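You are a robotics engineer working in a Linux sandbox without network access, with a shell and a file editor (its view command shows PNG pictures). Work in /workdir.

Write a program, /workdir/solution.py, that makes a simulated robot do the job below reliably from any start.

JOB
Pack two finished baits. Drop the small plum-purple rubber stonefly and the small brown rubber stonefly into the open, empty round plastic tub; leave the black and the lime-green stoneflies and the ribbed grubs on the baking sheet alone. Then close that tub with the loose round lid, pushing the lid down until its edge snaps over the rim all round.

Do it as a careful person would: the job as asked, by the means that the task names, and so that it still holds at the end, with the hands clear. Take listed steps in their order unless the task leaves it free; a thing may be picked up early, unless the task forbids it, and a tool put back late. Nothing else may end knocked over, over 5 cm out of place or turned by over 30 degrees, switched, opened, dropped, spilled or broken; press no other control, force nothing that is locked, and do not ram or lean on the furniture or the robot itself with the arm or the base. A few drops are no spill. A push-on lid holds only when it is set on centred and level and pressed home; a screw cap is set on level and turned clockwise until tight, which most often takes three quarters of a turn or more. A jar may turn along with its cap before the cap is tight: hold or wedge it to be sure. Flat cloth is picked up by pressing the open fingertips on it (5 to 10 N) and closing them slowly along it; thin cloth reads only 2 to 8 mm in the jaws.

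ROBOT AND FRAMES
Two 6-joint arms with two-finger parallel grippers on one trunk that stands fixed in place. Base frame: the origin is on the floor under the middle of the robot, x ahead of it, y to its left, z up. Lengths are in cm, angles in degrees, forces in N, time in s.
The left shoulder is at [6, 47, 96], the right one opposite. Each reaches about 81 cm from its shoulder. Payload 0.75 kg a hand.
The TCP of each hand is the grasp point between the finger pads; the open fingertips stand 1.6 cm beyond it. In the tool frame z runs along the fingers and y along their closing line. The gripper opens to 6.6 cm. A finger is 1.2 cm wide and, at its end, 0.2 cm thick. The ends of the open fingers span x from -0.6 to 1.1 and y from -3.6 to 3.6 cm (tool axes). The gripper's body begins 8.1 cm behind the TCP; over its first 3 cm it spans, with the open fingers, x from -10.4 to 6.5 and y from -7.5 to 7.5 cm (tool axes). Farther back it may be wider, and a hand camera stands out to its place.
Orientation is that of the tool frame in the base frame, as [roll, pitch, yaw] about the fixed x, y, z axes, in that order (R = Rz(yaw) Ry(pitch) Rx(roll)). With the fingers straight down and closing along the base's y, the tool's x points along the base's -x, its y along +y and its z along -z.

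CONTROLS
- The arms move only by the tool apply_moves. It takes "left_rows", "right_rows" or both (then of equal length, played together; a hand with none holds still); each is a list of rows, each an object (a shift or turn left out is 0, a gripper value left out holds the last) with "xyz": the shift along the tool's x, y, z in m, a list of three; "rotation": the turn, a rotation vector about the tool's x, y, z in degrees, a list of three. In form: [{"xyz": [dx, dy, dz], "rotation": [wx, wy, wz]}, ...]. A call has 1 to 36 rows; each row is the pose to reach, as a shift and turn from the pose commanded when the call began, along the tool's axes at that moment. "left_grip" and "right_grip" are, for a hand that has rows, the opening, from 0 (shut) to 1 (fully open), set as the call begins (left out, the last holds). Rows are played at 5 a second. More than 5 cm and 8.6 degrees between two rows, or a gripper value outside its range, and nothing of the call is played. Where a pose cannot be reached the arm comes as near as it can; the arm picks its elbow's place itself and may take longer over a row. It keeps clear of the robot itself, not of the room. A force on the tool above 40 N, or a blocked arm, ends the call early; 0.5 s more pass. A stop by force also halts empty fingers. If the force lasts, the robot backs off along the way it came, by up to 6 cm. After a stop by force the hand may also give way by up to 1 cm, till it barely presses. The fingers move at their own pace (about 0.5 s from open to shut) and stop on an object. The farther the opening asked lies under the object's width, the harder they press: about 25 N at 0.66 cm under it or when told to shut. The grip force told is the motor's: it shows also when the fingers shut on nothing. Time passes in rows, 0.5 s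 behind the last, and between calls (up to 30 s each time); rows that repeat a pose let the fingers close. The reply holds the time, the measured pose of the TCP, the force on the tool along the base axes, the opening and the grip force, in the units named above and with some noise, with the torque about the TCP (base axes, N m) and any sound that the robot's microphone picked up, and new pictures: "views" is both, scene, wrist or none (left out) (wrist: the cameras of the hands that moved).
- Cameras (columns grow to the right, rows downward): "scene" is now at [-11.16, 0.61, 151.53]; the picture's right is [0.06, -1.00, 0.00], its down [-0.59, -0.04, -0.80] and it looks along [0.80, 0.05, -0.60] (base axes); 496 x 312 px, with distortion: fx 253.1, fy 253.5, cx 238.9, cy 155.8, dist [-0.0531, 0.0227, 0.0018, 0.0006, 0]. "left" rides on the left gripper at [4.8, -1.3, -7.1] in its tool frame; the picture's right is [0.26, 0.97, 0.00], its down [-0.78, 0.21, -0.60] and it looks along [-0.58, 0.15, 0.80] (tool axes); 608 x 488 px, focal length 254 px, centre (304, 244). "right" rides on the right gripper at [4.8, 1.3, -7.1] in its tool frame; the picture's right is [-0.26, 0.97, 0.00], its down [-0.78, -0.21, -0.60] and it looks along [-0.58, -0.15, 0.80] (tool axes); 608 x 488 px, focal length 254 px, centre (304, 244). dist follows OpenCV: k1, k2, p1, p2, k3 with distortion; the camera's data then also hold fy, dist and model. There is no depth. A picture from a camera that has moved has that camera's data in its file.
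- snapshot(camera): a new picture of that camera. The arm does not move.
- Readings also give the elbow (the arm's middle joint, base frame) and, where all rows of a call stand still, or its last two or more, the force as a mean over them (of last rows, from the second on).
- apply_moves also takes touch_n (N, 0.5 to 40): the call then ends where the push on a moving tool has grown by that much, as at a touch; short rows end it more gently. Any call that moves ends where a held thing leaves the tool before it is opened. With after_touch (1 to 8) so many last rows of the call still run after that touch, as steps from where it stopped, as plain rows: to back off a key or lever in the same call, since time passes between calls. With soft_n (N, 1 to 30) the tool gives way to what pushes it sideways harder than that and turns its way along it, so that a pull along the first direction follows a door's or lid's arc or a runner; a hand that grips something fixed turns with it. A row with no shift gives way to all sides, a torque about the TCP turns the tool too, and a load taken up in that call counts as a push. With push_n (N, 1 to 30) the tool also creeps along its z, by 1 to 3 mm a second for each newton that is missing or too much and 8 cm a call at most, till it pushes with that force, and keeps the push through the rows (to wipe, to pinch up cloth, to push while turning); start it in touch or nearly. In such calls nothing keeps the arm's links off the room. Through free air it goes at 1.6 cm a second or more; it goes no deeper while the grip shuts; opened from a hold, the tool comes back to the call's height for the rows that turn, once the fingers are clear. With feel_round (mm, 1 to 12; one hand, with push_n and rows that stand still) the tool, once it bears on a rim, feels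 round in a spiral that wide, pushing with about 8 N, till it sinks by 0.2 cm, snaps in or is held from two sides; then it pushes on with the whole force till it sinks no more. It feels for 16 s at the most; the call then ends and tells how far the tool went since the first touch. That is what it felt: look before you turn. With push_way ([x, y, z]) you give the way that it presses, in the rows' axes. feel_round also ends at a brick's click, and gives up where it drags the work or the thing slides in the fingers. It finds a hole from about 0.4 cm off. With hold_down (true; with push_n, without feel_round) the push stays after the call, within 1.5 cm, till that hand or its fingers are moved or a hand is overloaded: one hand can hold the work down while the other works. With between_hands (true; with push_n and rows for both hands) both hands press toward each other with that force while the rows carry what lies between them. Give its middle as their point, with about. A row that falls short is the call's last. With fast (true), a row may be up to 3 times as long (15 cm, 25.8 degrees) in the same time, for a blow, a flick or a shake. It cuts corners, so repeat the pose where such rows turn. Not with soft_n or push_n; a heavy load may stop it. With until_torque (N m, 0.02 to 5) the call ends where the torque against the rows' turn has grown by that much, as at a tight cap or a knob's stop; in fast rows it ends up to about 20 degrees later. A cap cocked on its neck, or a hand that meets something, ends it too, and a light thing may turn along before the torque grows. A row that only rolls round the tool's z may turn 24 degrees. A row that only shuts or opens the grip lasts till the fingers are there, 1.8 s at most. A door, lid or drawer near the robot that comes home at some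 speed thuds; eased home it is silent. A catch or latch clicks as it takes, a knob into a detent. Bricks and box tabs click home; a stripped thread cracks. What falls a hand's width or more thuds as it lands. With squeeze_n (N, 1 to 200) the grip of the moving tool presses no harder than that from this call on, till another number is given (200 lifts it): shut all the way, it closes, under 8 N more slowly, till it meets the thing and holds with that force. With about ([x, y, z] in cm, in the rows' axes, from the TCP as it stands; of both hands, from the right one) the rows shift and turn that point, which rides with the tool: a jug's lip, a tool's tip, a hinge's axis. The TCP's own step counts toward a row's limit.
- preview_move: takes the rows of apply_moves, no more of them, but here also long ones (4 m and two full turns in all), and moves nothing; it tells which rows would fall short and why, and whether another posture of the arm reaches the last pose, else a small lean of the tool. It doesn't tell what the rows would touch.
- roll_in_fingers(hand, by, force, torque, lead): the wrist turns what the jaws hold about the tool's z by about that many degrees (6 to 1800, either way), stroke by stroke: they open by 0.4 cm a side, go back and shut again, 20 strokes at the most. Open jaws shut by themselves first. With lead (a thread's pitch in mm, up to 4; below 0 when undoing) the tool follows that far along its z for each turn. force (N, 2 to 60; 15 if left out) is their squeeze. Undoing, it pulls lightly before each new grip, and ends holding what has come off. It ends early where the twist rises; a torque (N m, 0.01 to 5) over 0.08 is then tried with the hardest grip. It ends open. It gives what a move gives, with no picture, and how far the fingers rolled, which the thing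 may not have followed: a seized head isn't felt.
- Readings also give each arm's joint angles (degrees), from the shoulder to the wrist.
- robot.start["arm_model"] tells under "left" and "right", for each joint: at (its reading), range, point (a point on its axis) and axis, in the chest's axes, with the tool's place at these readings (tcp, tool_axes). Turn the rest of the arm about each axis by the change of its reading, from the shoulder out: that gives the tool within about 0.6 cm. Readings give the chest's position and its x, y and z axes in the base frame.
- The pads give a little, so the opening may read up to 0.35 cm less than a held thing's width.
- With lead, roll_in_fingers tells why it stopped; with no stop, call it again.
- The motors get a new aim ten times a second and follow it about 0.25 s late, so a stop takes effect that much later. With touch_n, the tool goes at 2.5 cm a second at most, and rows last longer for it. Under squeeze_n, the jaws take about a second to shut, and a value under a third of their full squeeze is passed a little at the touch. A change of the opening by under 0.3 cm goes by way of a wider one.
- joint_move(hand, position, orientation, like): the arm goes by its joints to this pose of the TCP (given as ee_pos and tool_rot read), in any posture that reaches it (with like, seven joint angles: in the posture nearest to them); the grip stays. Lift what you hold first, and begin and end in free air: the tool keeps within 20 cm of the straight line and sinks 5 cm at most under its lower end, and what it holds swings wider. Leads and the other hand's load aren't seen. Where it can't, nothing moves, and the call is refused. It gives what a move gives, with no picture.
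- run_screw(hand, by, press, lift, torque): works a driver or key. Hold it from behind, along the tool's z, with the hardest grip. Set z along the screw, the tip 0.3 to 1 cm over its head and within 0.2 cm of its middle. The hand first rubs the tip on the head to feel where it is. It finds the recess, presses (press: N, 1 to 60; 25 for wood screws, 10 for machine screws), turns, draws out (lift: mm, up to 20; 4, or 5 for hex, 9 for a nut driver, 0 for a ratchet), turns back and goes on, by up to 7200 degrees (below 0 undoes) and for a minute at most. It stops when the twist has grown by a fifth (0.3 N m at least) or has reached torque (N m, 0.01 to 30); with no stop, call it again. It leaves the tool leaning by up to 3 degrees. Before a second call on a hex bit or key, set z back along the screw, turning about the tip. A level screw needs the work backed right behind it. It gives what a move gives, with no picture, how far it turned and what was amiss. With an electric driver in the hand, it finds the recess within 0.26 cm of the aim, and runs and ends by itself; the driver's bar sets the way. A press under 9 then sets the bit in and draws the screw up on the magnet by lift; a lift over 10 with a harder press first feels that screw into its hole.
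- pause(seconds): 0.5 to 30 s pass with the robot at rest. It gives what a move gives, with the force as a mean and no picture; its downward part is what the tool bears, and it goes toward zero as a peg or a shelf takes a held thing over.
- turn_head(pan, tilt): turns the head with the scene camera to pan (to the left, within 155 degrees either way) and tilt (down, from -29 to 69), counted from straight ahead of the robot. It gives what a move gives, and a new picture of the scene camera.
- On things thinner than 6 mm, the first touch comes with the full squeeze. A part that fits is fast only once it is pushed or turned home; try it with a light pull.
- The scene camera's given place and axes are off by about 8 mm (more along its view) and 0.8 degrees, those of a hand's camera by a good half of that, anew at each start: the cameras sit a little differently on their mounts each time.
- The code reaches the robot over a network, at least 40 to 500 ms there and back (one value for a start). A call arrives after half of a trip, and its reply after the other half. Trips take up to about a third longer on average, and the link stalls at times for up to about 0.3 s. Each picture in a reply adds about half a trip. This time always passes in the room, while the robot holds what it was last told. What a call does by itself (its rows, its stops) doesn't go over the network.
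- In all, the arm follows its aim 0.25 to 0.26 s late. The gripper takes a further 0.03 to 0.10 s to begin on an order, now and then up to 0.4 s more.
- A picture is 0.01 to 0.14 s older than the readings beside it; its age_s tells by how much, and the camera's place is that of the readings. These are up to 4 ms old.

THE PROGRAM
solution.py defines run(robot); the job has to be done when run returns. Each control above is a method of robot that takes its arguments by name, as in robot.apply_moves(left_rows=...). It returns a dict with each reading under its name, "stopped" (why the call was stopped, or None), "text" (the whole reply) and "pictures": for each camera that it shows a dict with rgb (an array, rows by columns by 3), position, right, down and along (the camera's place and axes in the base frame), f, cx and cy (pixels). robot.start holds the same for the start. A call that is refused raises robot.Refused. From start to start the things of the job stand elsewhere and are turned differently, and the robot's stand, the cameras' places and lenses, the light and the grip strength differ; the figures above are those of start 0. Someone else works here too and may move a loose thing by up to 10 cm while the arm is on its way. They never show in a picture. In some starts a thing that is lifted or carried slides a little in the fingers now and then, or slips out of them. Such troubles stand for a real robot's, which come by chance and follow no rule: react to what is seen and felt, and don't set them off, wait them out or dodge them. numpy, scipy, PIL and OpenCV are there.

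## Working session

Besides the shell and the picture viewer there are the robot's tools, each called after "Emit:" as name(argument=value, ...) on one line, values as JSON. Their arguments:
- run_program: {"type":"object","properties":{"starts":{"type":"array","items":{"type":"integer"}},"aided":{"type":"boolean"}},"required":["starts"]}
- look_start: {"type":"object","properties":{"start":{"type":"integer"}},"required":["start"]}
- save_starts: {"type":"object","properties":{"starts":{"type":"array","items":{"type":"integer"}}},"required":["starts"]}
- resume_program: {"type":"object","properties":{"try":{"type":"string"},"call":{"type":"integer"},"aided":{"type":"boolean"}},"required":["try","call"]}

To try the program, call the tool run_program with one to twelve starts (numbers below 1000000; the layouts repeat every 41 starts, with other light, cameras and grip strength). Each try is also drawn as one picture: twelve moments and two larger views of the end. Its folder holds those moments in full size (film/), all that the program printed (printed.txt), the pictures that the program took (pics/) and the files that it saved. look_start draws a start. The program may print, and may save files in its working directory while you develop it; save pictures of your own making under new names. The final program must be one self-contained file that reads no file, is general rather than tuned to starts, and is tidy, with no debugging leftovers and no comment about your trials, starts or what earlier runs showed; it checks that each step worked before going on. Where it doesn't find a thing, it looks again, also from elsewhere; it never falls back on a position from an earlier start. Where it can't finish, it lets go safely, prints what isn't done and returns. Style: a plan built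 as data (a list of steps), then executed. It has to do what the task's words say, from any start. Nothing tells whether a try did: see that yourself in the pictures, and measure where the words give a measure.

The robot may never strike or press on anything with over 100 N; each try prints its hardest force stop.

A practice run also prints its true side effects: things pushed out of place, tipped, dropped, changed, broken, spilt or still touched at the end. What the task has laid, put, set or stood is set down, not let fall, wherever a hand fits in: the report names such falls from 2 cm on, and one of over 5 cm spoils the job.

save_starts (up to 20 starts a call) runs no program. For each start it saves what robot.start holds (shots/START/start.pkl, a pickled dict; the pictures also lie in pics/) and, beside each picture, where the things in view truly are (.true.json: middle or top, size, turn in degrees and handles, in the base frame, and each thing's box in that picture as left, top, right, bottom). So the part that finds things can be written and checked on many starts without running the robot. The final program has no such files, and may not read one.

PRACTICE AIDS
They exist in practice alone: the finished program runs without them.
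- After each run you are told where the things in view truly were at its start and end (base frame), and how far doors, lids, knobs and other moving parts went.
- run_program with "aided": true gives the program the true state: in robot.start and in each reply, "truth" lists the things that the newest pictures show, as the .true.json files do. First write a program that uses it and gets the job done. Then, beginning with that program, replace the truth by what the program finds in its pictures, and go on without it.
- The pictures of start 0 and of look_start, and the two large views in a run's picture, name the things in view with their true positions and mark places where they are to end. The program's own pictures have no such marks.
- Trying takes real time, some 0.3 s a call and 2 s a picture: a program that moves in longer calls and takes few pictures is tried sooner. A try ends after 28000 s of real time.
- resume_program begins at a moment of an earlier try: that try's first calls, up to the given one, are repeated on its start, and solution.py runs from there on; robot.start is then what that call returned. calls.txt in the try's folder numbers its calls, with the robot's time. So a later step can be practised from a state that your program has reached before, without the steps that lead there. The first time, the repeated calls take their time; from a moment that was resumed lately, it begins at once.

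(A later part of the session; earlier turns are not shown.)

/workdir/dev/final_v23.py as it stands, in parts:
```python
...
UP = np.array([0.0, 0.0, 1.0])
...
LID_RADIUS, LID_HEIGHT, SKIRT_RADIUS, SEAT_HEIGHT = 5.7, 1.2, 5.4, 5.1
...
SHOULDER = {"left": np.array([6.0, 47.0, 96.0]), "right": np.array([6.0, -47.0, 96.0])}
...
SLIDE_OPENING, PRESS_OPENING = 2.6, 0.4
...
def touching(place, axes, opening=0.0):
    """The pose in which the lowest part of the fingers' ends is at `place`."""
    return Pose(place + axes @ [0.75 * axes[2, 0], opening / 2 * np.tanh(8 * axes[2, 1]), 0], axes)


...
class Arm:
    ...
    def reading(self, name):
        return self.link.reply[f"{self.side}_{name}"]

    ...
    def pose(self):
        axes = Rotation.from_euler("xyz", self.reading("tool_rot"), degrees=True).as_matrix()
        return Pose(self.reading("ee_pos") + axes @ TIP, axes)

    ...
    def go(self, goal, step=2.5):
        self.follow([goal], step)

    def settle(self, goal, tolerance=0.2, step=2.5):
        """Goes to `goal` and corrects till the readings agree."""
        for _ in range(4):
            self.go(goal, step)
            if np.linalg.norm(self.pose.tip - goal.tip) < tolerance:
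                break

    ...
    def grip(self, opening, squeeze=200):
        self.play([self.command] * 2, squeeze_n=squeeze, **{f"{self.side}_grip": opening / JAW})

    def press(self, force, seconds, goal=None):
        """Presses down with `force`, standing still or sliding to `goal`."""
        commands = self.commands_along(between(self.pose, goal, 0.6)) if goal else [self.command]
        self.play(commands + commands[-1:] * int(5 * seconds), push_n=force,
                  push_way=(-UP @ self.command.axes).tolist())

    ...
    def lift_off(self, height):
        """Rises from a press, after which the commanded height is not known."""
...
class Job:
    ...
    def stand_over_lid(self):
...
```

```bash
cd /workdir && sed -n 1040,1570p solution.py
```

```text
    reach = LID_RADIUS + (fingers[fingers[:, 2] < 0.5] @ way).max()
    return Pose(lid + (advance - reach) * way - depth, axes)


def nudge_options(arms, lid, way):
    """Postures to push the lid along `way`, at best with fingers that lean that way."""
    place = lid - (LID_RADIUS + 2.5) * way
    for arm in arms:
        for cost, pose in downward_postures(arm, place, outward_yaws(arm, place, 60)):
            poses = [backed(Pose(lid + UP, pose.axes), LOOK_DISTANCE), overlooking(pose),
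                     shifted(pose, 5 * way), shifted(pose, -2 * UP)]
            if joint_room(arm.side, poses, 1) > 3:
                yield cost - 3 * pose.axes[:, 2] @ way + abs(pose.axes[:, 1] @ way), arm, pose


def search_place(unseen, tub, random):
    """A place amid many `unseen` ones near the tub; chance makes each search look anew."""
    worth = (flat_distance(unseen[:, None], unseen) < 8) @ np.exp(-flat_distance(unseen, tub) / 20)
    return unseen[(worth * random.uniform(0.8, 1.0, len(unseen))).argmax()]


def nearest(flies, place):
    return min(flies, key=lambda fly: flat_distance(fly.place, place), default=None)


# ---------------------------------------------------------------- the job

Hooking = namedtuple("Hooking", "arm bend yaw tub")


class Job:
    def __init__(self, robot):
        self.link = Link(robot)
        self.arms = [Arm(self.link, side) for side in SHOULDER]
        self.hand = self.arms[0]  # the arm at work
        self.tub = self.lid = self.edge = None  # as last seen
        self.flies, self.packed = [], {}  # as last seen, on the bench and in the tub
        self.failures = Counter()  # of each step, since it last worked
        self.bench, self.random = None, np.random.default_rng(0)  # places to search
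        self.way_back = None  # to put back what is held: poses before and after the jaws open
        self.leans = []  # of the fingers, at each slide so far
        self.held = None  # the lid, as it lies in the fingers
        self.hooked = None  # how the lid was put on, and the tub as that hand saw it
        self.slope = self.stray = np.zeros(3)  # the lid's tilt on the tub; how far that has slid

    def choose(self, options, what):
        """The cheapest option; after repeated failures chance varies it, for a fresh view."""
        spread = 3.0 * (max([1, *self.failures.values()]) - 1)
        varied = ((cost + spread * self.random.uniform(), *rest) for cost, *rest in options)
        return cheapest(varied, what)

    def bring(self, arm, pose, bend=1):
        """Takes `arm` to `pose`, once the other one is out of the way; empty jaws open."""
        for other in self.arms:
            if other is not arm:
                other.park()
        self.hand = arm
        arm.travel(pose, bend)
        if arm.opening < JAW - 0.2 and not self.way_back:
            arm.grip(JAW)

    def hover_over(self, place):
        arm, pose = self.choose(hover_options(self.arms, place), "look there")
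        self.bring(arm, backed(pose, LOOK_DISTANCE))
        return arm

    def survey(self):
        """Finds the tub, the lid, the bench's front edge and likely flies with the head."""
        for arm in self.arms:
            arm.park()
        for pan in (0, 25, -25):
            view = View(self.link.call("turn_head", pan=pan, tilt=45)["pictures"]["scene"])
            tub, lid = (find_round(view, shape, WORK_MIDDLE, WORK_RADIUS, 0.02, 0.3)
                        for shape in (TUB, LID))
            if not (tub and lid and lid.support > PLAIN
                    and flat_distance(tub.foot, lid.foot) > LID_RADIUS + 3):
                continue
            edge = find_front_edge(view, lid.foot, span(70, 1.0), 40)
            if edge:
                self.tub, self.lid, self.edge = tub.foot, lid.foot, edge
                self.flies = [fly for fly in find_flies(view, tub.foot, SEARCH_RADIUS, 0.45, LIT)
                              if self.depth_of(fly.place) > -1]
                places, top, wood, seen = top_view(view, tub.foot, SEARCH_RADIUS, 0.5)
                wood *= seen & (np.exp(top[..., 0]) > LIT * view.wood_value)
                self.bench = places[(closed(wood, 8) > 0.5) & (self.depth_of(places) > 0)
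                                    & (flat_distance(places, self.tub) > TUB_RADIUS)]
                return
        raise Trouble("the tub, the lid or the bench's edge is not to be seen")

    def find_fly(self, kind):
        """Looks closely at the likely places, then all over the bench round the tub."""
        likely = sorted(self.flies, key=lambda fly: flat_distance(fly.place, self.tub) / 50
                        - fly.score + 0.3 * (fly.kind != kind))[:3]
        unseen = self.bench
        for _ in range(SEARCH_LOOKS):
            if not likely and not len(unseen):
                break
            place = likely.pop(0).place if likely else search_place(unseen, self.tub, self.random)
            unseen = unseen[flat_distance(unseen, place) > 4]
            if not hover_options(self.arms, place):
                continue
            view = self.hover_over(place).look()
            seen = find_flies(view, at_height(place, BENCH), 14)
            self.flies = seen + [fly for fly in self.flies if flat_distance(fly.place, place) > 4]
            fly = nearest([fly for fly in seen if fly.kind == kind], place)
            if fly:
                return fly
            view.hide(self.tub + circles(TUB[1] + TUB[0], 20))
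            in_sight = view.sees(view.project(unseen[:, None] + circles(((1.5, 0),), 4))).all(1)
            unseen = unseen[~in_sight | (flat_distance(unseen, place) > 12)]
        raise Trouble(f"the {kind} stonefly is not to be seen")

    def see_fly_again(self, fly, retreat):
        """The fly in a new picture; the hand's shadow may blur it, and then the hand moves."""
        for distance in (0.0, retreat):
            if distance:
                self.hand.go(backed(self.hand.pose, distance))
            flies = find_flies(self.hand.look(), fly.place, 4.5, least=0.5, lit=0.0)
            seen = nearest([other for other in flies if other.kind == fly.kind], fly.place)
            if seen:
                return seen
        raise Trouble(f"the {fly.kind} stonefly is no longer where it was")

    def straddle_fly(self, fly, axes):
        """Sets the fingertips on the bench on both sides of the fly, and turns it into line."""
        arm, across, turned = self.hand, unit(flat(axes[:, 1])), False
        inland = np.clip(1.2 * fly.inland @ across, -0.7, 0.7) * across
        arm.grip(FLY_OPENING)
        for tries_left in (3, 2, 1, 0):
            aim = fly.place
            arm.settle(shifted(touching(aim + inland, axes), 3.0 * UP), 0.4)
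            fly = self.see_fly_again(fly, 2.5)
            skew = abs(wrap(fly.yaw - bearing(across) - 90, 180))
            if skew > CROSSWISE or flat_distance(fly.place, aim) > 3.0:
                raise Trouble(f"the {fly.kind} stonefly has been moved")
            grasp = touching(fly.place + inland, axes)
            arm.settle(shifted(grasp, 1.2 * UP), 0.3)
            arm.press(6, 2.4)
            miss = arm.pose.tip - grasp.tip
            close = np.linalg.norm(miss) < -0.4 * axes[2, 2]
            arm.ease_off()
            if close and (turned or skew < IN_LINE) or not tries_left:
                return
            if close:
                arm.grip(TURNING_OPENING)
                arm.grip(FLY_OPENING)
                turned = True
            fly = fly._replace(place=fly.place + miss[2] * UP)  # the bench's height, as felt
            arm.lift_off(2.0)

    def pick_fly(self, kind):
        if kind in self.packed:
            return
        fly = self.find_fly(kind)
        arm, grasp = self.choose(grasp_options(self.arms, fly, self.tub), "grasp the fly")
        above = backed(grasp, LOOK_DISTANCE)
        self.bring(arm, above)
        seen = self.see_fly_again(fly, -2.5)
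        self.straddle_fly(seen._replace(place=(fly.place + seen.place) / 2), grasp.axes)
        self.shut_on(f"the {kind} stonefly", FLY_SQUEEZES)
        self.way_back = [above, shifted(arm.pose, 0.5 * UP)], [above]
        arm.lift_off(2.0)
        arm.go(above)
        self.check_hold(f"the {kind} stonefly")

    def shut_on(self, what, squeezes=(200,)):
        """Shuts the jaws, and opens them again unless they stop at the width of `what`."""
        arm, opening = self.hand, self.hand.opening
        try:
            for squeeze in squeezes:
                if arm.opening > FLY_WIDTH:
                    arm.grip(0.0, squeeze)
            self.check_hold(what)
        except Trouble:
            arm.grip(min(opening, JAW))
            raise

    def check_hold(self, what):
        if not HELD[0] < self.hand.opening < HELD[1]:
            raise Trouble(f"{what} is not in the fingers")

    def see_tub(self, view):
        tub = find_round(view, TUB, self.tub, 12.0, 1.0, 4.0)
        if tub is None:
            raise Trouble("the tub is no longer where it was")
        self.tub = tub.foot
        return tub

    def stand_over_tub(self, arms, options):
        """Stands one of the `arms` over the tub, and returns its picture from there."""
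        for _ in range(3):
            aim = self.tub
            self.bring(*self.choose(options(arms, aim), "reach the tub"))
            view = self.hand.look()
            if np.linalg.norm(self.see_tub(view).foot - aim) < 3.0:
                return view
        raise Trouble("the tub does not stay in its place")

    def look_into_tub(self):
        view = self.stand_over_tub(self.arms, peering_options)
        self.packed.update(find_flies_in_tub(view, self.tub))

    def drop_fly(self, kind):
        """Takes the fly down into the tub, lets it go and sees that it lies there."""
        if kind in self.packed:
            return
        arm = self.hand
        self.stand_over_tub([arm], tub_options)
        above = arm.pose
        entry, release = cheapest(release_options(arm, above.axes, self.tub, self.packed.values()),
                                  "reach into the tub")
        arm.settle(entry, 0.3)
        arm.go(release, 1.0)
        self.check_hold(f"the {kind} stonefly")
        arm.grip(RELEASE_OPENING)
        self.way_back = None
        arm.go(entry, 1.0)
        arm.go(above)
        self.flies = [fly for fly in self.flies if fly.kind != kind]
        self.packed.update(find_flies_in_tub(self.stand_over_tub([arm], tub_options), self.tub))
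        if kind not in self.packed:
            self.look_into_tub()
        if kind not in self.packed:
            raise Trouble(f"the {kind} stonefly is not to be seen in the tub")

    def see_lid(self, radius=12.0, tilt_doubt=4.0):
        """Finds the lid near where it was; if too little of it shows, from farther off."""
        for retreat in (0.0, 4.0):
            if retreat:
                self.hand.go(backed(self.hand.pose, retreat))
            view = self.hand.look()
            lid = find_round(view, LID, self.lid, radius, 1.0, tilt_doubt)
            if lid and lid.support > PLAIN:
                self.lid = lid.foot
                return view, lid
        raise Trouble("the lid is no longer where it was")

    def depth_of(self, place):
        return (place - self.edge.point) @ self.edge.inward

    def brink_places(self):
        """(cost, place) for the places at the bench's edge to which the lid can be slid."""
        inward = self.edge.inward
        for aside in span(16, 4):
            place = self.lid + (BRINK - self.depth_of(self.lid)) * inward + aside * np.cross(
                UP, inward)
            gap = (flat_distance(np.linspace(self.lid, place, 12)[1:], self.tub).min()
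                   - LID_RADIUS - TUB_FLOOR_RADIUS)
            yield (aside / 12) ** 2 + 3 * shortfall(gap, 4.0), place

    def slide_lid(self, shift, beyond):
        """Slides the lid under the fingertips, set down `beyond` cm past its middle."""
        arm, start = self.hand, self.lid + beyond * self.edge.inward + LID_HEIGHT * UP
        lean, pose = cheapest(slide_options(arm, start, shift, self.tub, self.leans),
                              "slide the lid")
        self.leans.append(lean)
        arm.travel(backed(pose, 7.0))
        arm.grip(SLIDE_OPENING)
        arm.settle(shifted(pose, 1.5 * UP), 0.4)
        arm.press(6, 2.4)
        arm.press(6, 0.6, shifted(arm.pose, shift))
        arm.lift_off(2.0)
        self.lid = self.lid + shift

    def slide_lid_near_edge(self):
        """Slides the lid toward a part of the edge from which a hand can take it to the tub."""
        if self.depth_of(self.lid) > NEAR_EDGE:
            self.stand_over_lid()
            _, _, place, _ = cheapest(carry_options(
                self.arms, list(self.brink_places()), self.tub, self.edge.inward), "take the lid")
            self.slide_lid(place + 5.0 * self.edge.inward - self.lid, -2.0)

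    def slide_lid_over_edge(self):
        """Sees lid and edge in one close picture, then slides the lid till it hangs over."""
        for _ in range(2):
            arm, pose = self.choose(edge_options(self.arms, self.lid, self.edge), "see the edge")
            self.bring(arm, pose)
            view, lid = self.see_lid()
            view.level_by(lid)
            edge = find_front_edge(view, self.lid, bearing(self.edge.inward) + span(8, 1.0), 25)
            if edge is None or (self.lid - edge.point) @ edge.inward > NEAR_EDGE + 1:
                raise Trouble("the lid does not lie near the bench's edge")
            self.edge = edge
        for _ in range(4):
            if self.depth_of(self.lid) < BRINK + BRINK_SLACK:
                return
            self.slide_lid((BRINK - self.depth_of(self.lid)) * edge.inward, 2.0)
            self.bring(arm, pose)
            self.see_lid()
        raise Trouble("the lid does not follow the fingers")

    def pinch_lid(self):
        """Brings the open jaws round the lid's edge by sight, shuts them and lifts it."""
        aim = self.lid
        arm, bend, _, yaw = self.choose(carry_options(
            self.arms, [(0, aim)], self.tub, self.edge.inward), "pinch the lid")
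        self.bring(arm, overlooking(pinch_pose(arm.side, standing(aim), yaw)), bend)
        _, lid = self.see_lid()
        if flat_distance(lid.foot, aim) > 5.0:
            raise Trouble("the lid has been moved")
        arm.settle(backed(pinch_pose(arm.side, lid, yaw), 3.0), 0.4)
        for _ in range(6):
            lid = fit_round(arm.look(), LID, lid, doubt(0.4, 0.4, 3.0))
            if lid.support < PLAIN:
                raise Trouble("the lid is no longer where it was")
            pinch = pinch_pose(arm.side, lid, yaw)
            error = (pinch.tip - arm.pose.tip) @ pinch.axes
            if abs(error[2]) < 0.15 and np.hypot(*error[:2]) < 0.4:
                break
            arm.follow([pinch], 0.5, touch_n=25)
        else:
            raise Trouble("the fingers don't come to rest at the lid's edge")
        self.shut_on("the lid")
        self.held, self.hooked, self.stray = pinched_lid(arm.side), None, np.zeros(3)
        inward = self.edge.inward * max(
            run for run in range(7) if not run or flat_distance(
                lid.foot + run * self.edge.inward, self.tub) > LID_RADIUS + TUB_RADIUS + 1)
        way = lowering_poses(arm.side, lid._replace(foot=lid.foot + inward), yaw, 0.0)
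        self.way_back = [overlooking(way[0]), shifted(way[0], 2.3 * UP)], way
        low = shifted(arm.pose, 1.8 * UP)
        arm.follow([low, shifted(low, inward), shifted(low, inward + 9 * UP)])
        self.see_held_lid()

    def see_held_lid(self):
        """Sees how the lid lies in the fingers; returns the picture with the lid masked."""
        arm = self.hand
        self.check_hold("the lid")
        view, pose = arm.look(), arm.pose
        fingers, view.hidden = view.hidden, np.zeros_like(view.hidden)
        lid = fit_held_lid(view, carried(self.held, pose), pose)
        margin = 0.1 if self.held.support else 0.0  # in favour of how it was last seen
        for droop in (0, 10, 20, 30):
            if lid.support < CLEAR:
                other = fit_held_lid(view, carried(pinched_lid(arm.side, droop), pose), pose)
                if other.support > lid.support + margin:
                    lid, margin = other, 0.0
        if lid.support > PLAIN:
            self.held = in_hand(lid, pose)
        lid = carried(self.held, pose)
        view.hidden = fingers
        view.hide(lid.foot + circles(sum(LID, ()), 30) @ tilt_to(lid.axis).T)
        return view

    def steer_lid(self, tub, yaw):
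        """Takes the lid through the stages of hooking; tells whether the tub stayed in sight."""
        arm = self.hand
        for stage in HOOKING:
            arm.settle(hook_pose(arm.side, tub, yaw, self.held, stage), 0.25, stage[-1])
            tub = fit_round(self.see_held_lid(), TUB, tub, doubt(0.5, 0.5, 3.0))
            if tub.support < 0.25:
                arm.go(shifted(arm.pose, 3 * UP), 1.0)
                return False
            self.hooked = Hooking(arm, arm.bend, yaw, tub)
        return True

    def hook_lid(self):
        """Dips the lid's far skirt behind the tub's rim and draws it back against it."""
        arm = self.hand
        for _ in range(4):
            aim = self.tub
            yaw, arrival = cheapest(hook_options(
                arm.side, arm.bend, aim, bearing(arm.pose.axes[:, 2])), "take the lid to the tub")
            arm.go(arrival)
            tub = self.see_tub(self.see_held_lid())
            if not self.held.support:
                raise Trouble("the lid does not lie well in the fingers")
            if np.linalg.norm(tub.foot - aim) < 3.0 and self.steer_lid(tub, yaw):
                return
        raise Trouble("the tub does not stay in its place")

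    def let_lid_down(self):
        """The lower finger lowers the lid's near edge onto the rim and slips out."""
        arm, _, yaw, tub = self.hooked
        way = lowering_poses(arm.side, tub, yaw)
        self.way_back = None
        arm.grip(LOOSE_OPENING)
        for pose in way:
            arm.go(pose, 0.4)
        arm.go(overlooking(way[-1]))

    def sight_lid(self):
        """Sees from the side how the lid lies on the tub."""
        if not self.hooked:
            raise Trouble("the lid has not been put on the tub")
        arm, bend, yaw, tub = self.hooked
        pose, seat = sighting_pose(arm.side, tub.foot, yaw), tub.foot + SEAT_HEIGHT * tub.axis
        self.bring(arm, shifted(pose, 6 * UP), bend)
        arm.go(pose)
        view = arm.look()
        arm.go(shifted(pose, 6 * UP))
        lid = max((fit_round(view, LID, tub._replace(foot=seat + self.stray - drag * heading(yaw)),
                             doubt(1.0, 0.4, 4.0)) for drag in (-1, 1, 3)),
                  key=lambda fit: fit.support)
        if lid.support < PLAIN:
            raise Trouble("the lid does not lie on the tub")
        self.lid = lid.foot
        self.slope, self.stray = flat(lid.axis - tub.axis), flat(lid.foot - seat)

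    def nudge_lid(self, way):
        """Pushes the lid on the tub a little along `way`, after a close look at that edge."""
        for _ in range(2):
            arm, pose = cheapest(nudge_options(self.arms, self.lid, way), "nudge the lid")
            self.bring(arm, backed(Pose(self.lid + UP, pose.axes), LOOK_DISTANCE))
            _, lid = self.see_lid(5.0, 6.0)
        arm.grip(PRESS_OPENING)
        for height in (6.0, 3.0):
            arm.settle(shifted(nudge_pose(lid.foot, way, pose.axes, -1.0), height * UP), 0.4)
            lid = fit_round(arm.look(), LID, lid, doubt(0.6, 0.6, 3.0))
        if lid.support < 0.15:
            raise Trouble("the lid's edge is not to be seen")
        start, touch, end = (nudge_pose(lid.foot, way, pose.axes, advance)
                             for advance in (-1.0, 0.0, 1.3))
        arm.settle(shifted(start, 2.5 * UP), 0.3)
        arm.settle(start, 0.3, 1.0)
        arm.follow([touch, end], 0.3)
        arm.follow([start, overlooking(pose)], 1.0)

    def level_lid(self):
        """Pushes a cocked lid at its low side, till its skirt drops over the rim all round."""
        for _ in range(3):
            if np.degrees(np.linalg.norm(self.slope)) > LEVEL and not self.snapped:
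                self.nudge_lid(-unit(self.slope))
                self.sight_lid()

    @property
    def snapped(self):
        return "snap" in self.link.heard

    def stand_over_lid(self):
        for _ in range(3):
            aim = self.lid
            self.hover_over(aim)
            self.see_lid()
            if np.linalg.norm(self.lid - aim) < 3.0:
                return self.hand
        raise Trouble("the lid does not stay in its place")

    def return_tub(self):
        """Slides the tub back by its lid if it has strayed from its place."""
        if np.linalg.norm(self.stray) > STRAY:
            self.stand_over_lid()
            self.slide_lid(-self.stray, 0.0)
            self.stray = np.zeros(3)

    def press_lid(self):
        """Presses the lid's middle and lets go, each time harder, till the snap is heard."""
        for force in PRESS_FORCES:
            arm = self.stand_over_lid()
            above = arm.pose
            arm.grip(PRESS_OPENING)
            arm.settle(touching(self.lid + (LID_HEIGHT + 1.3) * UP, above.axes), 0.3)
            arm.press(force, 3.0)
            arm.lift_off(2.0)
            arm.go(above)
            if self.snapped:
                return
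        raise Trouble("the lid did not snap")

    def let_go(self):
        """Puts back what the working hand still holds, and draws the hand clear."""
        arm, way_back, self.way_back = self.hand, self.way_back, None
        if way_back and arm.opening > HELD[0]:
            (above, low), leaving = way_back
            self.hooked = None
            arm.lift_off(2.0)
            arm.rise()
            arm.travel(raised(arm.side, above), arm.bend)
            arm.go(above)
            arm.go(low, 1.0)
            arm.grip(LOOSE_OPENING)
            for pose in leaving:
                arm.go(pose, 0.6)
        sunk = BENCH + 9 - arm.pose.tip[2]
        if sunk > 0:
            arm.withdraw(max(4.0, -sunk * arm.pose.axes[2, 2]))
            arm.rise()


# ---------------------------------------------------------------- the plan

Step = namedtuple("Step", "name action arguments again")  # again: the step to go back to

PLAN = [
    Step("find the things", Job.survey, (), "find the things"),
    Step("look into the tub", Job.look_into_tub, (), "find the things"),
    Step("pick up the plum stonefly", Job.pick_fly, ("plum",), "find the things"),
    Step("drop the plum stonefly", Job.drop_fly, ("plum",), "find the things"),
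    Step("pick up the brown stonefly", Job.pick_fly, ("brown",), "find the things"),
    Step("drop the brown stonefly", Job.drop_fly, ("brown",), "find the things"),
    Step("slide the lid near the edge", Job.slide_lid_near_edge, (), "find the things"),
    Step("slide the lid over the edge", Job.slide_lid_over_edge, (), "find the things"),
    Step("pinch the lid", Job.pinch_lid, (), "find the things"),
    Step("hook the lid on the tub", Job.hook_lid, (), "look at the lid"),
    Step("let the lid down", Job.let_lid_down, (), "look at the lid"),
    Step("look at the lid", Job.sight_lid, (), "find the things"),
    Step("level the lid", Job.level_lid, (), "keep the tub in its place"),
    Step("keep the tub in its place", Job.return_tub, (), "press the lid home"),
    Step("press the lid home", Job.press_lid, (), "look at the lid"),
]


def worked(name, action, *arguments):
    """Does the action; a picture that defeats the reckoning counts as a trouble like any other."""
    try:
        action(*arguments)
    except (Trouble, ValueError, IndexError, cv2.error) as trouble:
        print(f"{name}: {trouble}")
        return False
    return True


def run(robot):
    job, names = Job(robot), [step.name for step in PLAN]
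    index = 0
    while index < len(PLAN) and job.failures[names[index]] < ATTEMPTS:
        step = PLAN[index]
        if worked(step.name, step.action, job, *step.arguments):
            job.failures[step.name] = 0
            index += 1
            continue
        worked("let go", job.let_go)
        job.failures[step.name] += 1
        if job.failures[step.name] < ATTEMPTS:
            index = names.index(step.again)
    for arm in job.arms:
        worked("clear the hand", arm.park)
    print("not done: " + ", ".join(names[index:]) if index < len(PLAN) else "done")
```

```bash
cd /workdir && ls runs/100_start512346 && cat runs/100_start512346/printed.txt && tail -25 runs/100_start512346/calls.txt | cut -c1-260; ls runs/100_start512346/pics | tail -8; ls runs/100_start512346/film; ls dev | head -100
```

```text
calls.txt
film
film.png
pics
printed.txt
solution.py
done
117 227.1 s snapshot
118 229.3 s apply_moves
119 231.5 s apply_moves
120 233.3 s apply_moves
121 235.2 s apply_moves
122 237.1 s apply_moves
123 239.3 s apply_moves
124 241.6 s apply_moves
125 244.1 s apply_moves
126 245.7 s apply_moves
127 247.6 s apply_moves
128 247.7 s snapshot
129 249.7 s apply_moves
130 250.9 s apply_moves
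131 254.8 s joint_move
132 256.5 s apply_moves
133 256.6 s snapshot
134 258.3 s apply_moves
135 260.4 s apply_moves
136 264.2 s apply_moves
137 265.4 s apply_moves
138 266.5 s apply_moves
139 267.3 s joint_move
140 269.2 s apply_moves
141 273.4 s apply_moves
143_right.json
143_right.png
146_right.json
146_right.png
158_right.json
158_right.png
164_right.json
164_right.png
00_0s.png
01_16s.png
02_33s.png
03_50s.png
04_67s.png
05_93s.png
06_117s.png
07_140s.png
08_168s.png
09_201s.png
10_239s.png
11_274s.png
a.png
b.png
bestfit.py
cock.py
e30.py
e31.py
e32.py
e33.py
e34.py
e35.py
e36.py
e37.py
e38.py
e39.py
e40.py
e41.py
e42.py
e43.py
e44.py
e45.py
e46.py
e47.py
e48.py
e49.py
e50.py
e51.py
e52.py
e53.py
e54.py
e55.py
e56.py
e57.py
ed.py
edges.py
final_v20.py
final_v23.py
fing.py
fing2.py
fits.py
fr.pkl
fr.py
geo.py
intub2.pkl
l2.sh
ladder.txt
lg.sh
lib0.py
lidsum.py
lint.py
m0.png
m1.png
m2.png
maps0.pkl
maps1.pkl
mk_flyset.py
mk_scenes.py
mk_tubset.py
mont.py
nf.py
nf_out.pkl
ns.py
o1.txt
o2.txt
pm.py
r0.pkl
r1.pkl
rec.py
rf.py
scenes.pkl
sum.py
t1.py
t2.py
t3.py
t_221.py
t_bench.py
t_brink.py
t_edge.py
t_edge1.py
t_edge2.py
t_edge3.py
t_edge4.py
t_edge5.py
t_edge6.py
t_edge7.py
t_el.py
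t_est.py
t_fit2.py
t_fit3.py
t_fly.py
t_follow.py
t_fr.py
t_go.py
t_grasp.py
t_grasp2.py
t_held.py
t_held2.py
t_hook.py
t_intub.py
t_kin.py
t_l7.py
```

```bash
cd /workdir && cat src/z_debug.py; cat build.sh; cat dev/ed.py; cat dev/ver4.py; cat dev/pm.py
```

```text
# ---------------------------------------------------------------- DEBUG TAIL
import pickle, traceback, time as _time
np.set_printoptions(precision=2, suppress=True, linewidth=220)
_LOG = open('log.txt', 'w'); _REC = []; _S = dict(n=0, truth={}, step='', job=None)
def log(*a): print(*a, file=_LOG, flush=True)
def _truth(reply):
    T = {}
    for t in reply.get('truth') or []:
        n = t['name']
        if n in ('plum stonefly', 'brown stonefly'): T[n[:-9]] = t
        elif n in ('tub lid', 'bait tub'):
            if t.get('yaw') == _S.get('fixed_yaw', 999): continue
            T.setdefault(n[-3:] + '_all', []).append(t)
    return T
def _tstr(reply):
    out = []
    for t in reply.get('truth') or []:
        n = t['name']
        if n in ('plum stonefly', 'brown stonefly'): out.append('%s%s y%d' % (n[:2], t['centre'], t.get('yaw', 0)))
        elif n in ('tub lid', 'bait tub'):
            z = t['centre'][2]
            if (n == 'bait tub' and z == 97.4 or n == 'tub lid' and z == 99.9) and not t.get('tilt'): continue
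            out.append('%s%s t%s' % (n[-3:], t['centre'], t.get('tilt')))
    return ' '.join(out)
_call = Link.call
def call(self, control, **a):
    r = _call(self, control, **a); _S['n'] += 1
    side = a.get('hand') or ('left' if 'left_rows' in a else 'right' if 'right_rows' in a else a.get('camera'))
    extra = [l for l in r['text'].split('\n') if l.startswith(('heard', 'stopped')) or 'short' in l]
    if control in ('snapshot', 'turn_head'): log('#%d' % _S['n'], control, side, _tstr(r))
    elif side in SHOULDER:
        arm = [x for x in _S['job'].arms if x.side == side][0]
        o = {k: v for k, v in a.items() if k in ('push_n',) or k.endswith('_grip')}
        log('#%d' % _S['n'], 't%.0f' % r['time'], side[0], 'jm' if control == 'joint_move' else 'r%d' % len(a[side + '_rows']), o or '', 'tip', arm.pose.tip, 'op', r[side + '_opening'], 'F%.0f' % r[side + '_grasp_force'], r[side + '_force'], 'q', arm.joints(arm.pose).round(), *extra)
    return r
Link.call = call
_go = Arm.go
def go(self, goal, *a, **k):
    _go(self, goal, *a, **k); log('     err', self.pose.tip - goal.tip, turn_vector(self.pose.axes @ goal.axes.T).round(1))
Arm.go = go
_look = Arm.look
def look(self):
    v = _look(self); _keep('look', v, (), {}); return v
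Arm.look = look
def _png(view):
    if 'png' not in view.__dict__: view.png = cv2.imencode('.png', view.lens['rgb'])[1]
    return view.png
def _keep(name, view, a, k, out=None):
    job = _S['job']
    _REC.append(dict(f=name, n=_S['n'], step=_S['step'], side=job.hand.side, pose=tuple(job.hand.pose), opening=job.hand.opening, mount=job.hand.mount,
                     lens={x: y for x, y in view.lens.items() if x != 'rgb'}, position=view.position, axes=view.axes, 
                     png=_png(view), hidden=cv2.imencode('.png', view.hidden)[1], args=[tuple(x) if isinstance(x, tuple) else x for x in a], kw=k, out=tuple(out) if isinstance(out, tuple) else None, truth=job.link.reply.get('truth')))
def _wrap(name, show):
    f = globals()[name]
    def g(*a, **k):
        t = _time.process_time(); r = f(*a, **k)
        view = a[0]; job = _S['job']
        log('   ', name, show(r), '%.1fs' % (_time.process_time() - t))
        if name != 'mount_offset': _keep(name, view, a[1:], k, r)
        return r
    globals()[name] = g
_wrap('find_flies', lambda r: ['%s %s y%.0f s%.2f' % (f.kind, f.place[:2].round(1), f.yaw, f.score) for f in r if f.place[0] > 28])
_wrap('find_flies_in_tub', lambda r: {k: str(p.round(1)) for k, p in r.items()})
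_wrap('find_round', lambda r: r and 'ok')
_wrap('fit_round', lambda r: '%s axis %s sup %.2f' % (r.foot, np.degrees(r.axis[:2]).round(1), r.support))
_wrap('find_front_edge', lambda r: r and '%s %.1f' % (r.point, bearing(r.inward)))
_wrap('mount_offset', lambda r: r)
for _n in globals().get('_MORE', ()): _wrap(_n, lambda r: r)
_init = Job.__init__
def init(self, robot): _init(self, robot); _S['job'] = self
Job.__init__ = init
_sight = Job.sight_lid
def sight(self): _sight(self); log('    SLOPE', np.degrees(self.slope[:2]).round(1), 'stray', self.stray[:2].round(1))
Job.sight_lid = sight
PLAN = [s._replace(action=sight) if s.action is _sight else s for s in PLAN]
def _step(step):
    def action(job, *a):
        _S['step'] = step.name; log('==', step.name)
        try: step.action(job, *a)
        except Trouble as e: log('!! TROUBLE', e); raise
    return step._replace(action=action)
PLAN = [_step(s) for s in PLAN]
_run = run
def run(robot):
    try: _run(robot)
    except Exception: log(traceback.format_exc()); print(traceback.format_exc()[-600:])
    finally: pickle.dump(_REC, open('rec.pkl', 'wb'))
#!/bin/bash
# usage: build.sh [debug]
cd /workdir; python3 - "$@" <<'P'
import sys
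parts=['a_head','b_vision','c_arm','d_job','e_plan']+(['z_debug'] if 'debug' in sys.argv else [])
s='\n\n\n'.join(open(f'src/{p}.py').read().strip('\n') for p in parts)+'\n'
for a in sys.argv[1:]:
    if a.startswith('only='): s=s.replace("PLAN = [_step(s) for s in PLAN]","PLAN = [_step(s) for k, s in enumerate(PLAN) if k in (%s,)]"%a[5:])
open('solution.py','w').write(s); compile(s,'solution.py','exec')
P
def sub(path, old, new):
    s=open(path).read(); assert s.count(old)==1,(path,old,s.count(old)); open(path,'w').write(s.replace(old,new))
def cut(path, start, end, new):
    s=open(path).read(); assert s.count(start)==1,(start,s.count(start)); i=s.index(start); j=s.index(end,i+1) if end else len(s)
    open(path,'w').write(s[:i]+new+s[j:])
A,B,C,D,E=['/workdir/src/%s.py'%n for n in('a_head','b_vision','c_arm','d_job','e_plan')]
# per try: the last hand picture of the open tub, the last hand picture (lid on), the end frame
import sys,glob; sys.path.insert(0,'dev'); from rec import *
def view(f):
    j=json.load(open(f[:-3]+'json')); j['rgb']=cv2.imread(f)[...,::-1]; return View(j)
def crop(v,foot):
    uv=v.project(foot+circles(((6.3,0),(6.3,6.3)),24)); c=(uv.min(0)+uv.max(0))/2; h=(uv.max(0)-uv.min(0)).max()/2
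    M=np.array([[110/h,0,110-c[0]*110/h],[0,110/h,110-c[1]*110/h]]); return cv2.warpAffine(bgr(v),M,(220,220),flags=cv2.INTER_CUBIC)
ims=[]
for run in sys.argv[1:]:
    F=[f for f in sorted(glob.glob(run+'/pics/*.png')) if 'scene' not in f and '/000' not in f]
    S=sorted(glob.glob(run+'/pics/*scene.png'))[-1]; near=find_round(view(S),TUB,WORK_MIDDLE,WORK_RADIUS,0.02,0.3).foot
    a=np.zeros((220,220,3),np.uint8)
    for f in F[::-1][4:]:
        v=view(f); t=find_round(v,TUB,near,12,1.0,4.0)
        if t and t.support>0.5 and abs(v.axes[2,0])<0.5 and len(find_flies_in_tub(v,t.foot))==2: a=crop(v,t.foot); near=t.foot; break
    b=crop(view(F[-1]),near)
    im=cv2.imread(sorted(glob.glob(run+'/film/*.png'))[-1]); h,w=im.shape[:2]
    c=cv2.resize(im[int(h*.2):int(h*.7),int(w*.28):int(w*.72)],(310,220),interpolation=cv2.INTER_CUBIC)
    ims.append(label(np.hstack([a,b,c]),run.split('start')[-1]))
montage(ims,2,1.0)
import sys,glob; sys.path.insert(0,'dev'); from rec import *
run,cols,scale=sys.argv[1],int(sys.argv[2]),float(sys.argv[3])
montage([label(cv2.imread(glob.glob('%s/pics/%03d_*.png'%(run,int(n)))[0]),n) for n in sys.argv[4:]],cols,scale)
```

```bash
cd /workdir && for d in runs/09[0-9]_* runs/100_*; do if grep -q "not done" $d/printed.txt 2>/dev/null; then echo "== $d"; head -c 900 $d/printed.txt; fi; done; ls -d runs/*start1056
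```

```text
== runs/094_start1056
pick up the brown stonefly: the brown stonefly is no longer where it was
pick up the brown stonefly: the brown stonefly is no longer where it was
pick up the brown stonefly: the left arm can't reach there
pick up the brown stonefly: the brown stonefly is no longer where it was
pick up the brown stonefly: the brown stonefly is no longer where it was
pick up the brown stonefly: the brown stonefly is no longer where it was
not done: pick up the brown stonefly, drop the brown stonefly, slide the lid near the edge, slide the lid over the edge, pinch the lid, hook the lid on the tub, let the lid down, look at the lid, level the lid, keep the tub in its place, press the lid home
runs/094_start1056
runs/095_start1056
```

```bash
cd /workdir && cat > solution.py <<'E'
def run(robot):
    r = robot.snapshot(camera="scene")
    for t in r.get("truth") or []:
        if "tub" in t["name"] or "plum" in t["name"] or "brown" in t["name"]:
            print(t)
E
cat dev/rec.py
```

```text
import pickle,sys,time,json,os
exec(''.join(open('/workdir/src/'+f+'.py').read()+'\n' for f in('a_head','b_vision','c_arm','d_job')))
np.set_printoptions(precision=2,suppress=True,linewidth=200)
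def load(run): return pickle.load(open(run+'/rec.pkl','rb'))
def view_of(r):
    v=View(dict(r['lens'],rgb=cv2.imdecode(r['png'],1)),r['position'],r['axes']); v.hidden=cv2.imdecode(r['hidden'],0); return v
def bgr(v): return np.ascontiguousarray(v.lens['rgb'][...,::-1])
def truth(r):
    T={}
    for t in r['truth'] or []:
        n=t['name']
        if n in('plum stonefly','brown stonefly'): T[n[:-9]]=t
        elif n in('tub lid','bait tub'):
            z=t['centre'][2]
            if (n=='bait tub' and z==97.4 or n=='tub lid' and z==99.9) and not t.get('tilt'): continue
            T[n[-3:]]=t
    return T
def montage(ims,cols,scale,out='dev/a.png'):
    ims=[cv2.resize(i,None,fx=scale,fy=scale,interpolation=cv2.INTER_AREA if scale<1 else cv2.INTER_CUBIC) for i in ims]
    H=max(i.shape[0] for i in ims); W=max(i.shape[1] for i in ims); M=np.zeros((H*((len(ims)+cols-1)//cols),W*cols,3),np.uint8)
    for k,i in enumerate(ims): M[k//cols*H:k//cols*H+i.shape[0],k%cols*W:k%cols*W+i.shape[1]]=i
    cv2.imwrite(out,M)
def label(im,t): cv2.putText(im,str(t),(5,25),0,0.8,(0,255,255),2); return im
def overlay(v,shape,f,crop=True,zoom=2,text=''):
    im=cv2.resize(bgr(v),None,fx=zoom,fy=zoom,interpolation=cv2.INTER_CUBIC)
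    uv=v.project(next(contours(v,shape,f.foot,f.axis)))
    P=lambda x:np.round(((x+0.5)*zoom-0.5)*8).astype(np.int32)
    for p in P(uv): cv2.circle(im,tuple(map(int,p)),6,(0,0,255),-1,cv2.LINE_AA,3)
    if crop:
        lo=np.maximum((uv.min(0)-15)*zoom,0).astype(int); hi=((uv.max(0)+15)*zoom).astype(int); im=im[lo[1]:hi[1],lo[0]:hi[0]].copy()
    return label(im,text)
def strip(ims,height=None,width=2000,out='dev/a.png'):
    if height: ims=[cv2.resize(i,(max(1,i.shape[1]*height//i.shape[0]),height),interpolation=cv2.INTER_AREA) for i in ims]
    H=max(i.shape[0] for i in ims); rows=[[]]
    for i in ims:
        if sum(j.shape[1] for j in rows[-1])+i.shape[1]>width: rows.append([])
        rows[-1].append(i)
    W=max(sum(j.shape[1] for j in r) for r in rows); M=np.zeros((H*len(rows),W,3),np.uint8)
    for k,r in enumerate(rows):
        x=0
        for i in r: M[k*H:k*H+i.shape[0],x:x+i.shape[1]]=i; x+=i.shape[1]
    cv2.imwrite(out,M)
if __name__=='__main__':
    run,cols,scale=sys.argv[1],int(sys.argv[2]),float(sys.argv[3]); ns=list(map(int,sys.argv[4:])); ims={}
    for r in load(run):
        if r['n'] in ns and r['n'] not in ims:
            v=view_of(r); im=bgr(v)
            cv2.drawContours(im,cv2.findContours(v.hidden,cv2.RETR_LIST,cv2.CHAIN_APPROX_NONE)[0],-1,(0,255,0),1); ims[r['n']]=label(im,r['n'])
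    montage(list(ims.values()),cols,scale)
```

Emit:
resume_program(try="100_start512346", call=141, aided=true)

```text
start 512346: the program ran to its end; ended at 274 s after 1 calls; force stops 0; side effects: none; picture: runs/101_start512346/film.png
truly, at the start (base frame, cm): plum stonefly middle [41.2, 4.1, 94.3], turned -145.0 degrees; bait tub middle [47.8, -10.4, 97.0], turned -69.0 degrees; brown stonefly middle [37.2, 9.7, 94.3], turned -73.0 degrees; tub lid middle [47.0, -30.0, 94.6], turned -90.0 degrees; hook drawer middle [48.6, -14.6, 83.5], slid to 0.0 (shut 0.0, open 30.0)
truly, at the end (base frame, cm): bait tub middle [47.0, -10.6, 97.0], turned -67.0 degrees; tool drawer middle [48.6, -57.4, 83.5], slid to 0.0 (shut 0.0, open 30.0); tub lid middle [47.0, -10.6, 99.7], turned -91.0 degrees
truly, parts that move: hook drawer slides from 0 (shut) to 300 (open) mm: 0 at the start, 0 to 0 on the way, 0 at the end; tool drawer slides from 0 (shut) to 300 (open) mm: 0 at the start, 0 to 0 on the way, 0 at the end
{'name': 'bait tub', 'centre': [47.0, -10.6, 97.0], 'size': [10.3, 10.1, 5.9], 'yaw': -67.0, 'tilt': 0, 'foot_top_z': [94.0, 99.9]}
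{'name': 'brown stonefly', 'centre': [49.0, -9.5, 94.7], 'size': [2.7, 0.8, 0.7], 'yaw': -134.0, 'tilt': 120, 'foot_top_z': [94.2, 95.3]}
{'name': 'tub lid', 'centre': [47.0, -10.6, 99.7], 'size': [11.4, 11.4, 1.2], 'yaw': -91.0, 'tilt': 0, 'foot_top_z': [99.1, 100.3]}
```

```bash
cd /workdir && cp dev/final_v23.py solution.py && cat >> solution.py <<'E'


def run(robot):
    pics = {s: robot.snapshot(camera=s)["pictures"][s] for s in SHOULDER}
    robot.start["pictures"] = pics
    job = Job(robot)
    job.lid = np.array([47.0, -10.6, 99.1])
    def show():
        r = robot.snapshot(camera="scene")
        print([(t["name"], t["centre"], t["foot_top_z"]) for t in r["truth"] if "tub" in t["name"] and abs(t["centre"][0]-47)<3 and abs(t["centre"][1]+10.6)<3], "heard:", job.link.heard)
    show()
    for force in (15, 20):
        arm = job.stand_over_lid()
        above = arm.pose
        arm.grip(PRESS_OPENING)
        arm.settle(touching(job.lid + (LID_HEIGHT + 1.3) * UP, above.axes), 0.3)
        try:
            arm.press(force, 3.0)
        except Trouble as t:
            print(t)
        print(force, arm.reading("force"), arm.pose.tip)
        show()
        arm.lift_off(2.0)
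        arm.go(above)
        show()
E
```

```text
(no output)
```

Emit:
resume_program(try="100_start512346", call=141, aided=true)

```text
start 512346: the program ran to its end; ended at 315 s after 31 calls; force stops 0; side effects: none; picture: runs/102_start512346/film.png
truly, at the start (base frame, cm): plum stonefly middle [41.2, 4.1, 94.3], turned -145.0 degrees; bait tub middle [47.8, -10.4, 97.0], turned -69.0 degrees; brown stonefly middle [37.2, 9.7, 94.3], turned -73.0 degrees; tub lid middle [47.0, -30.0, 94.6], turned -90.0 degrees; hook drawer middle [48.6, -14.6, 83.5], slid to 0.0 (shut 0.0, open 30.0)
truly, at the end (base frame, cm): bait tub middle [46.9, -10.7, 97.0], turned -67.0 degrees; tub lid middle [46.9, -10.7, 99.7], turned -91.0 degrees; jug cap middle [66.9, -8.0, 101.2], turned -90.0 degrees; tub lid middle [67.9, -10.3, 99.9], turned -90.0 degrees; hook drawer middle [48.6, -14.6, 83.5], slid to 0.0 (shut 0.0, open 30.0); plastisol puck middle [67.9, -10.3, 96.7], turned -90.0 degrees; bait tub middle [67.9, -10.3, 97.4], turned -90.0 degrees; amber grub middle [70.3, -28.8, 94.9]; olive grub middle [73.0, -29.6, 94.9], turned -88.0 degrees; baking sheet middle [77.0, -19.4, 95.2], turned -88.0 degrees; olive grub middle [75.0, -29.6, 94.9], turned -88.0 degrees; olive grub middle [71.6, -37.1, 94.9], turned -88.0 degrees; olive grub middle [77.0, -30.0, 94.9], turned -88.0 degrees; olive grub middle [73.5, -37.1, 94.9], turned -89.0 degrees; black stonefly middle [80.5, -0.1, 94.7], turned -35.0 degrees; olive grub middle [78.9, -30.1, 94.9], turned -89.0 degrees
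truly, parts that move: hook drawer slides from 0 (shut) to 300 (open) mm: 0 at the start, 0 to 0 on the way, 0 at the end; tool drawer slides from 0 (shut) to 300 (open) mm: 0 at the start, 0 to 0 on the way, 0 at the end
[('bait tub', [47.0, -10.6, 97.0], [94.0, 99.9]), ('tub lid', [47.0, -10.6, 99.7], [99.1, 100.3])] heard: 
15 [7.7, 7.0, 21.5] [ 47.03522267 -10.10871275 100.49914777]
[('bait tub', [47.3, -10.3, 96.9], [94.0, 99.9]), ('tub lid', [47.2, -10.4, 99.6], [99.0, 100.3])] heard: 
[('bait tub', [47.0, -10.6, 97.0], [94.0, 99.9]), ('tub lid', [47.0, -10.6, 99.7], [99.1, 100.3])] heard: 
20 [8.1, 8.6, 27.1] [ 47.05370251 -10.13098001 100.48320649]
[('bait tub', [47.3, -10.3, 96.9], [93.9, 99.9]), ('tub lid', [47.2, -10.3, 99.6], [99.0, 100.3])] heard: 
[('bait tub', [46.9, -10.7, 97.0], [94.0, 99.9]), ('tub lid', [46.9, -10.7, 99.7], [99.1, 100.3])] heard:
```

```bash
cd /workdir && cp dev/final_v23.py solution.py && md5sum solution.py; for d in runs/08[5-9]_* runs/09[0-3]_*; do if grep -q "not done" $d/printed.txt 2>/dev/null; then echo "== $d"; head -c 500 $d/printed.txt; fi; done
```

```text
5c2cf693df48141b0c6a8ebf33ff85c1  solution.py
== runs/087_start1025
pick up the brown stonefly: the brown stonefly is no longer where it was
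pick up the brown stonefly: the brown stonefly is no longer where it was
slide the lid over the edge: the lid is no longer where it was
find the things: the tub, the lid or the bench's edge is not to be seen
find the things: the tub, the lid or the bench's edge is not to be seen
find the things: the tub, the lid or the bench's edge is not to be seen
find the things: the tub, the lid or the bench's edge is not to be seen
fin
```

```bash
cd /workdir && for d in runs/0[6-8][0-9]_*; do if grep -q "not done" $d/printed.txt 2>/dev/null; then echo "== $d $(ls $d | tr '\n' ' ')"; head -n 2 $d/printed.txt | cut -c1-200; fi; done; grep -n "TROUBLE\|^==" runs/094_start1056/log.txt | head -50; cat runs/095_start1056/printed.txt
```

```text
== runs/063_start104 calls.txt film.png log.txt printed.txt rec.pkl solution.py 
press the lid home: the lid did not snap
level the lid: the lid does not lie on the tub
== runs/067_start104 calls.txt film.png log.txt printed.txt rec.pkl solution.py 
press the lid home: the lid did not snap
level the lid: the lid does not lie on the tub
== runs/068_start124 calls.txt film.png log.txt printed.txt rec.pkl solution.py 
level the lid: the lid's edge is not to be seen
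press the lid home: the lid did not snap
== runs/070_start130 calls.txt film.png log.txt printed.txt rec.pkl solution.py 
drop the brown stonefly: the left arm was stopped: stopped in row 3 (left hand): the force on the tool passed its limit at 40 N (the readings are from after the stop); the commanded pose is now the me
drop the brown stonefly: the left arm was stopped: stopped in row 6 (left hand): the force on the tool passed its limit at 40 N (the readings are from after the stop); the commanded pose is now the me
== runs/073_start221 calls.txt film.png log.txt printed.txt rec.pkl solution.py 
slide the lid over the edge: the lid is no longer where it was
slide the lid over the edge: the lid is no longer where it was
== runs/074_start246 calls.txt film.png log.txt printed.txt rec.pkl solution.py 
pick up the plum stonefly: the plum stonefly is no longer where it was
pick up the plum stonefly: the plum stonefly is no longer where it was
== runs/078_start132 calls.txt film film.png log.txt pics printed.txt rec.pkl solution.py 
pick up the plum stonefly: the plum stonefly is no longer where it was
pick up the plum stonefly: the plum stonefly is no longer where it was
== runs/079_start264 calls.txt film film.png log.txt pics printed.txt rec.pkl solution.py 
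drop the brown stonefly: the left arm was stopped: stopped in row 5 (left hand): the held thing left the tool; the commanded pose is now the measured one
pick up the brown stonefly: the jaws did not shut on the brown stonefly
== runs/082_start40 calls.txt film film.png pics printed.txt solution.py 
pick up the brown stonefly: the brown stonefly is no longer where it was
drop the brown stonefly: the left arm was stopped: stopped in row 4 (left hand): the held thing left the tool; the commanded pose is now the measured one
== runs/087_start1025 calls.txt film film.png pics printed.txt solution.py 
pick up the brown stonefly: the brown stonefly is no longer where it was
pick up the brown stonefly: the brown stonefly is no longer where it was
1:== find the things
17:== look into the tub
25:== pick up the plum stonefly
51:== drop the plum stonefly
73:== pick up the brown stonefly
91:!! TROUBLE the brown stonefly is no longer where it was
95:== find the things
105:== look into the tub
113:== pick up the plum stonefly
114:== drop the plum stonefly
115:== pick up the brown stonefly
128:!! TROUBLE the brown stonefly is no longer where it was
132:== find the things
142:== look into the tub
150:== pick up the plum stonefly
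151:== drop the plum stonefly
152:== pick up the brown stonefly
164:!! TROUBLE the left arm can't reach there
168:== find the things
178:== look into the tub
186:== pick up the plum stonefly
187:== drop the plum stonefly
188:== pick up the brown stonefly
234:!! TROUBLE the brown stonefly is no longer where it was
238:== find the things
248:== look into the tub
260:== pick up the plum stonefly
261:== drop the plum stonefly
262:== pick up the brown stonefly
275:!! TROUBLE the brown stonefly is no longer where it was
279:== find the things
289:== look into the tub
296:== pick up the plum stonefly
297:== drop the plum stonefly
298:== pick up the brown stonefly
311:!! TROUBLE the brown stonefly is no longer where it was
pick up the brown stonefly: the brown stonefly is no longer where it was
drop the brown stonefly: the left arm was stopped: stopped in row 4 (left hand): the held thing left the tool; the commanded pose is now the measured one
pick up the brown stonefly: the brown stonefly is not to be seen
pick up the brown stonefly: the brown stonefly is no longer where it was
done
```

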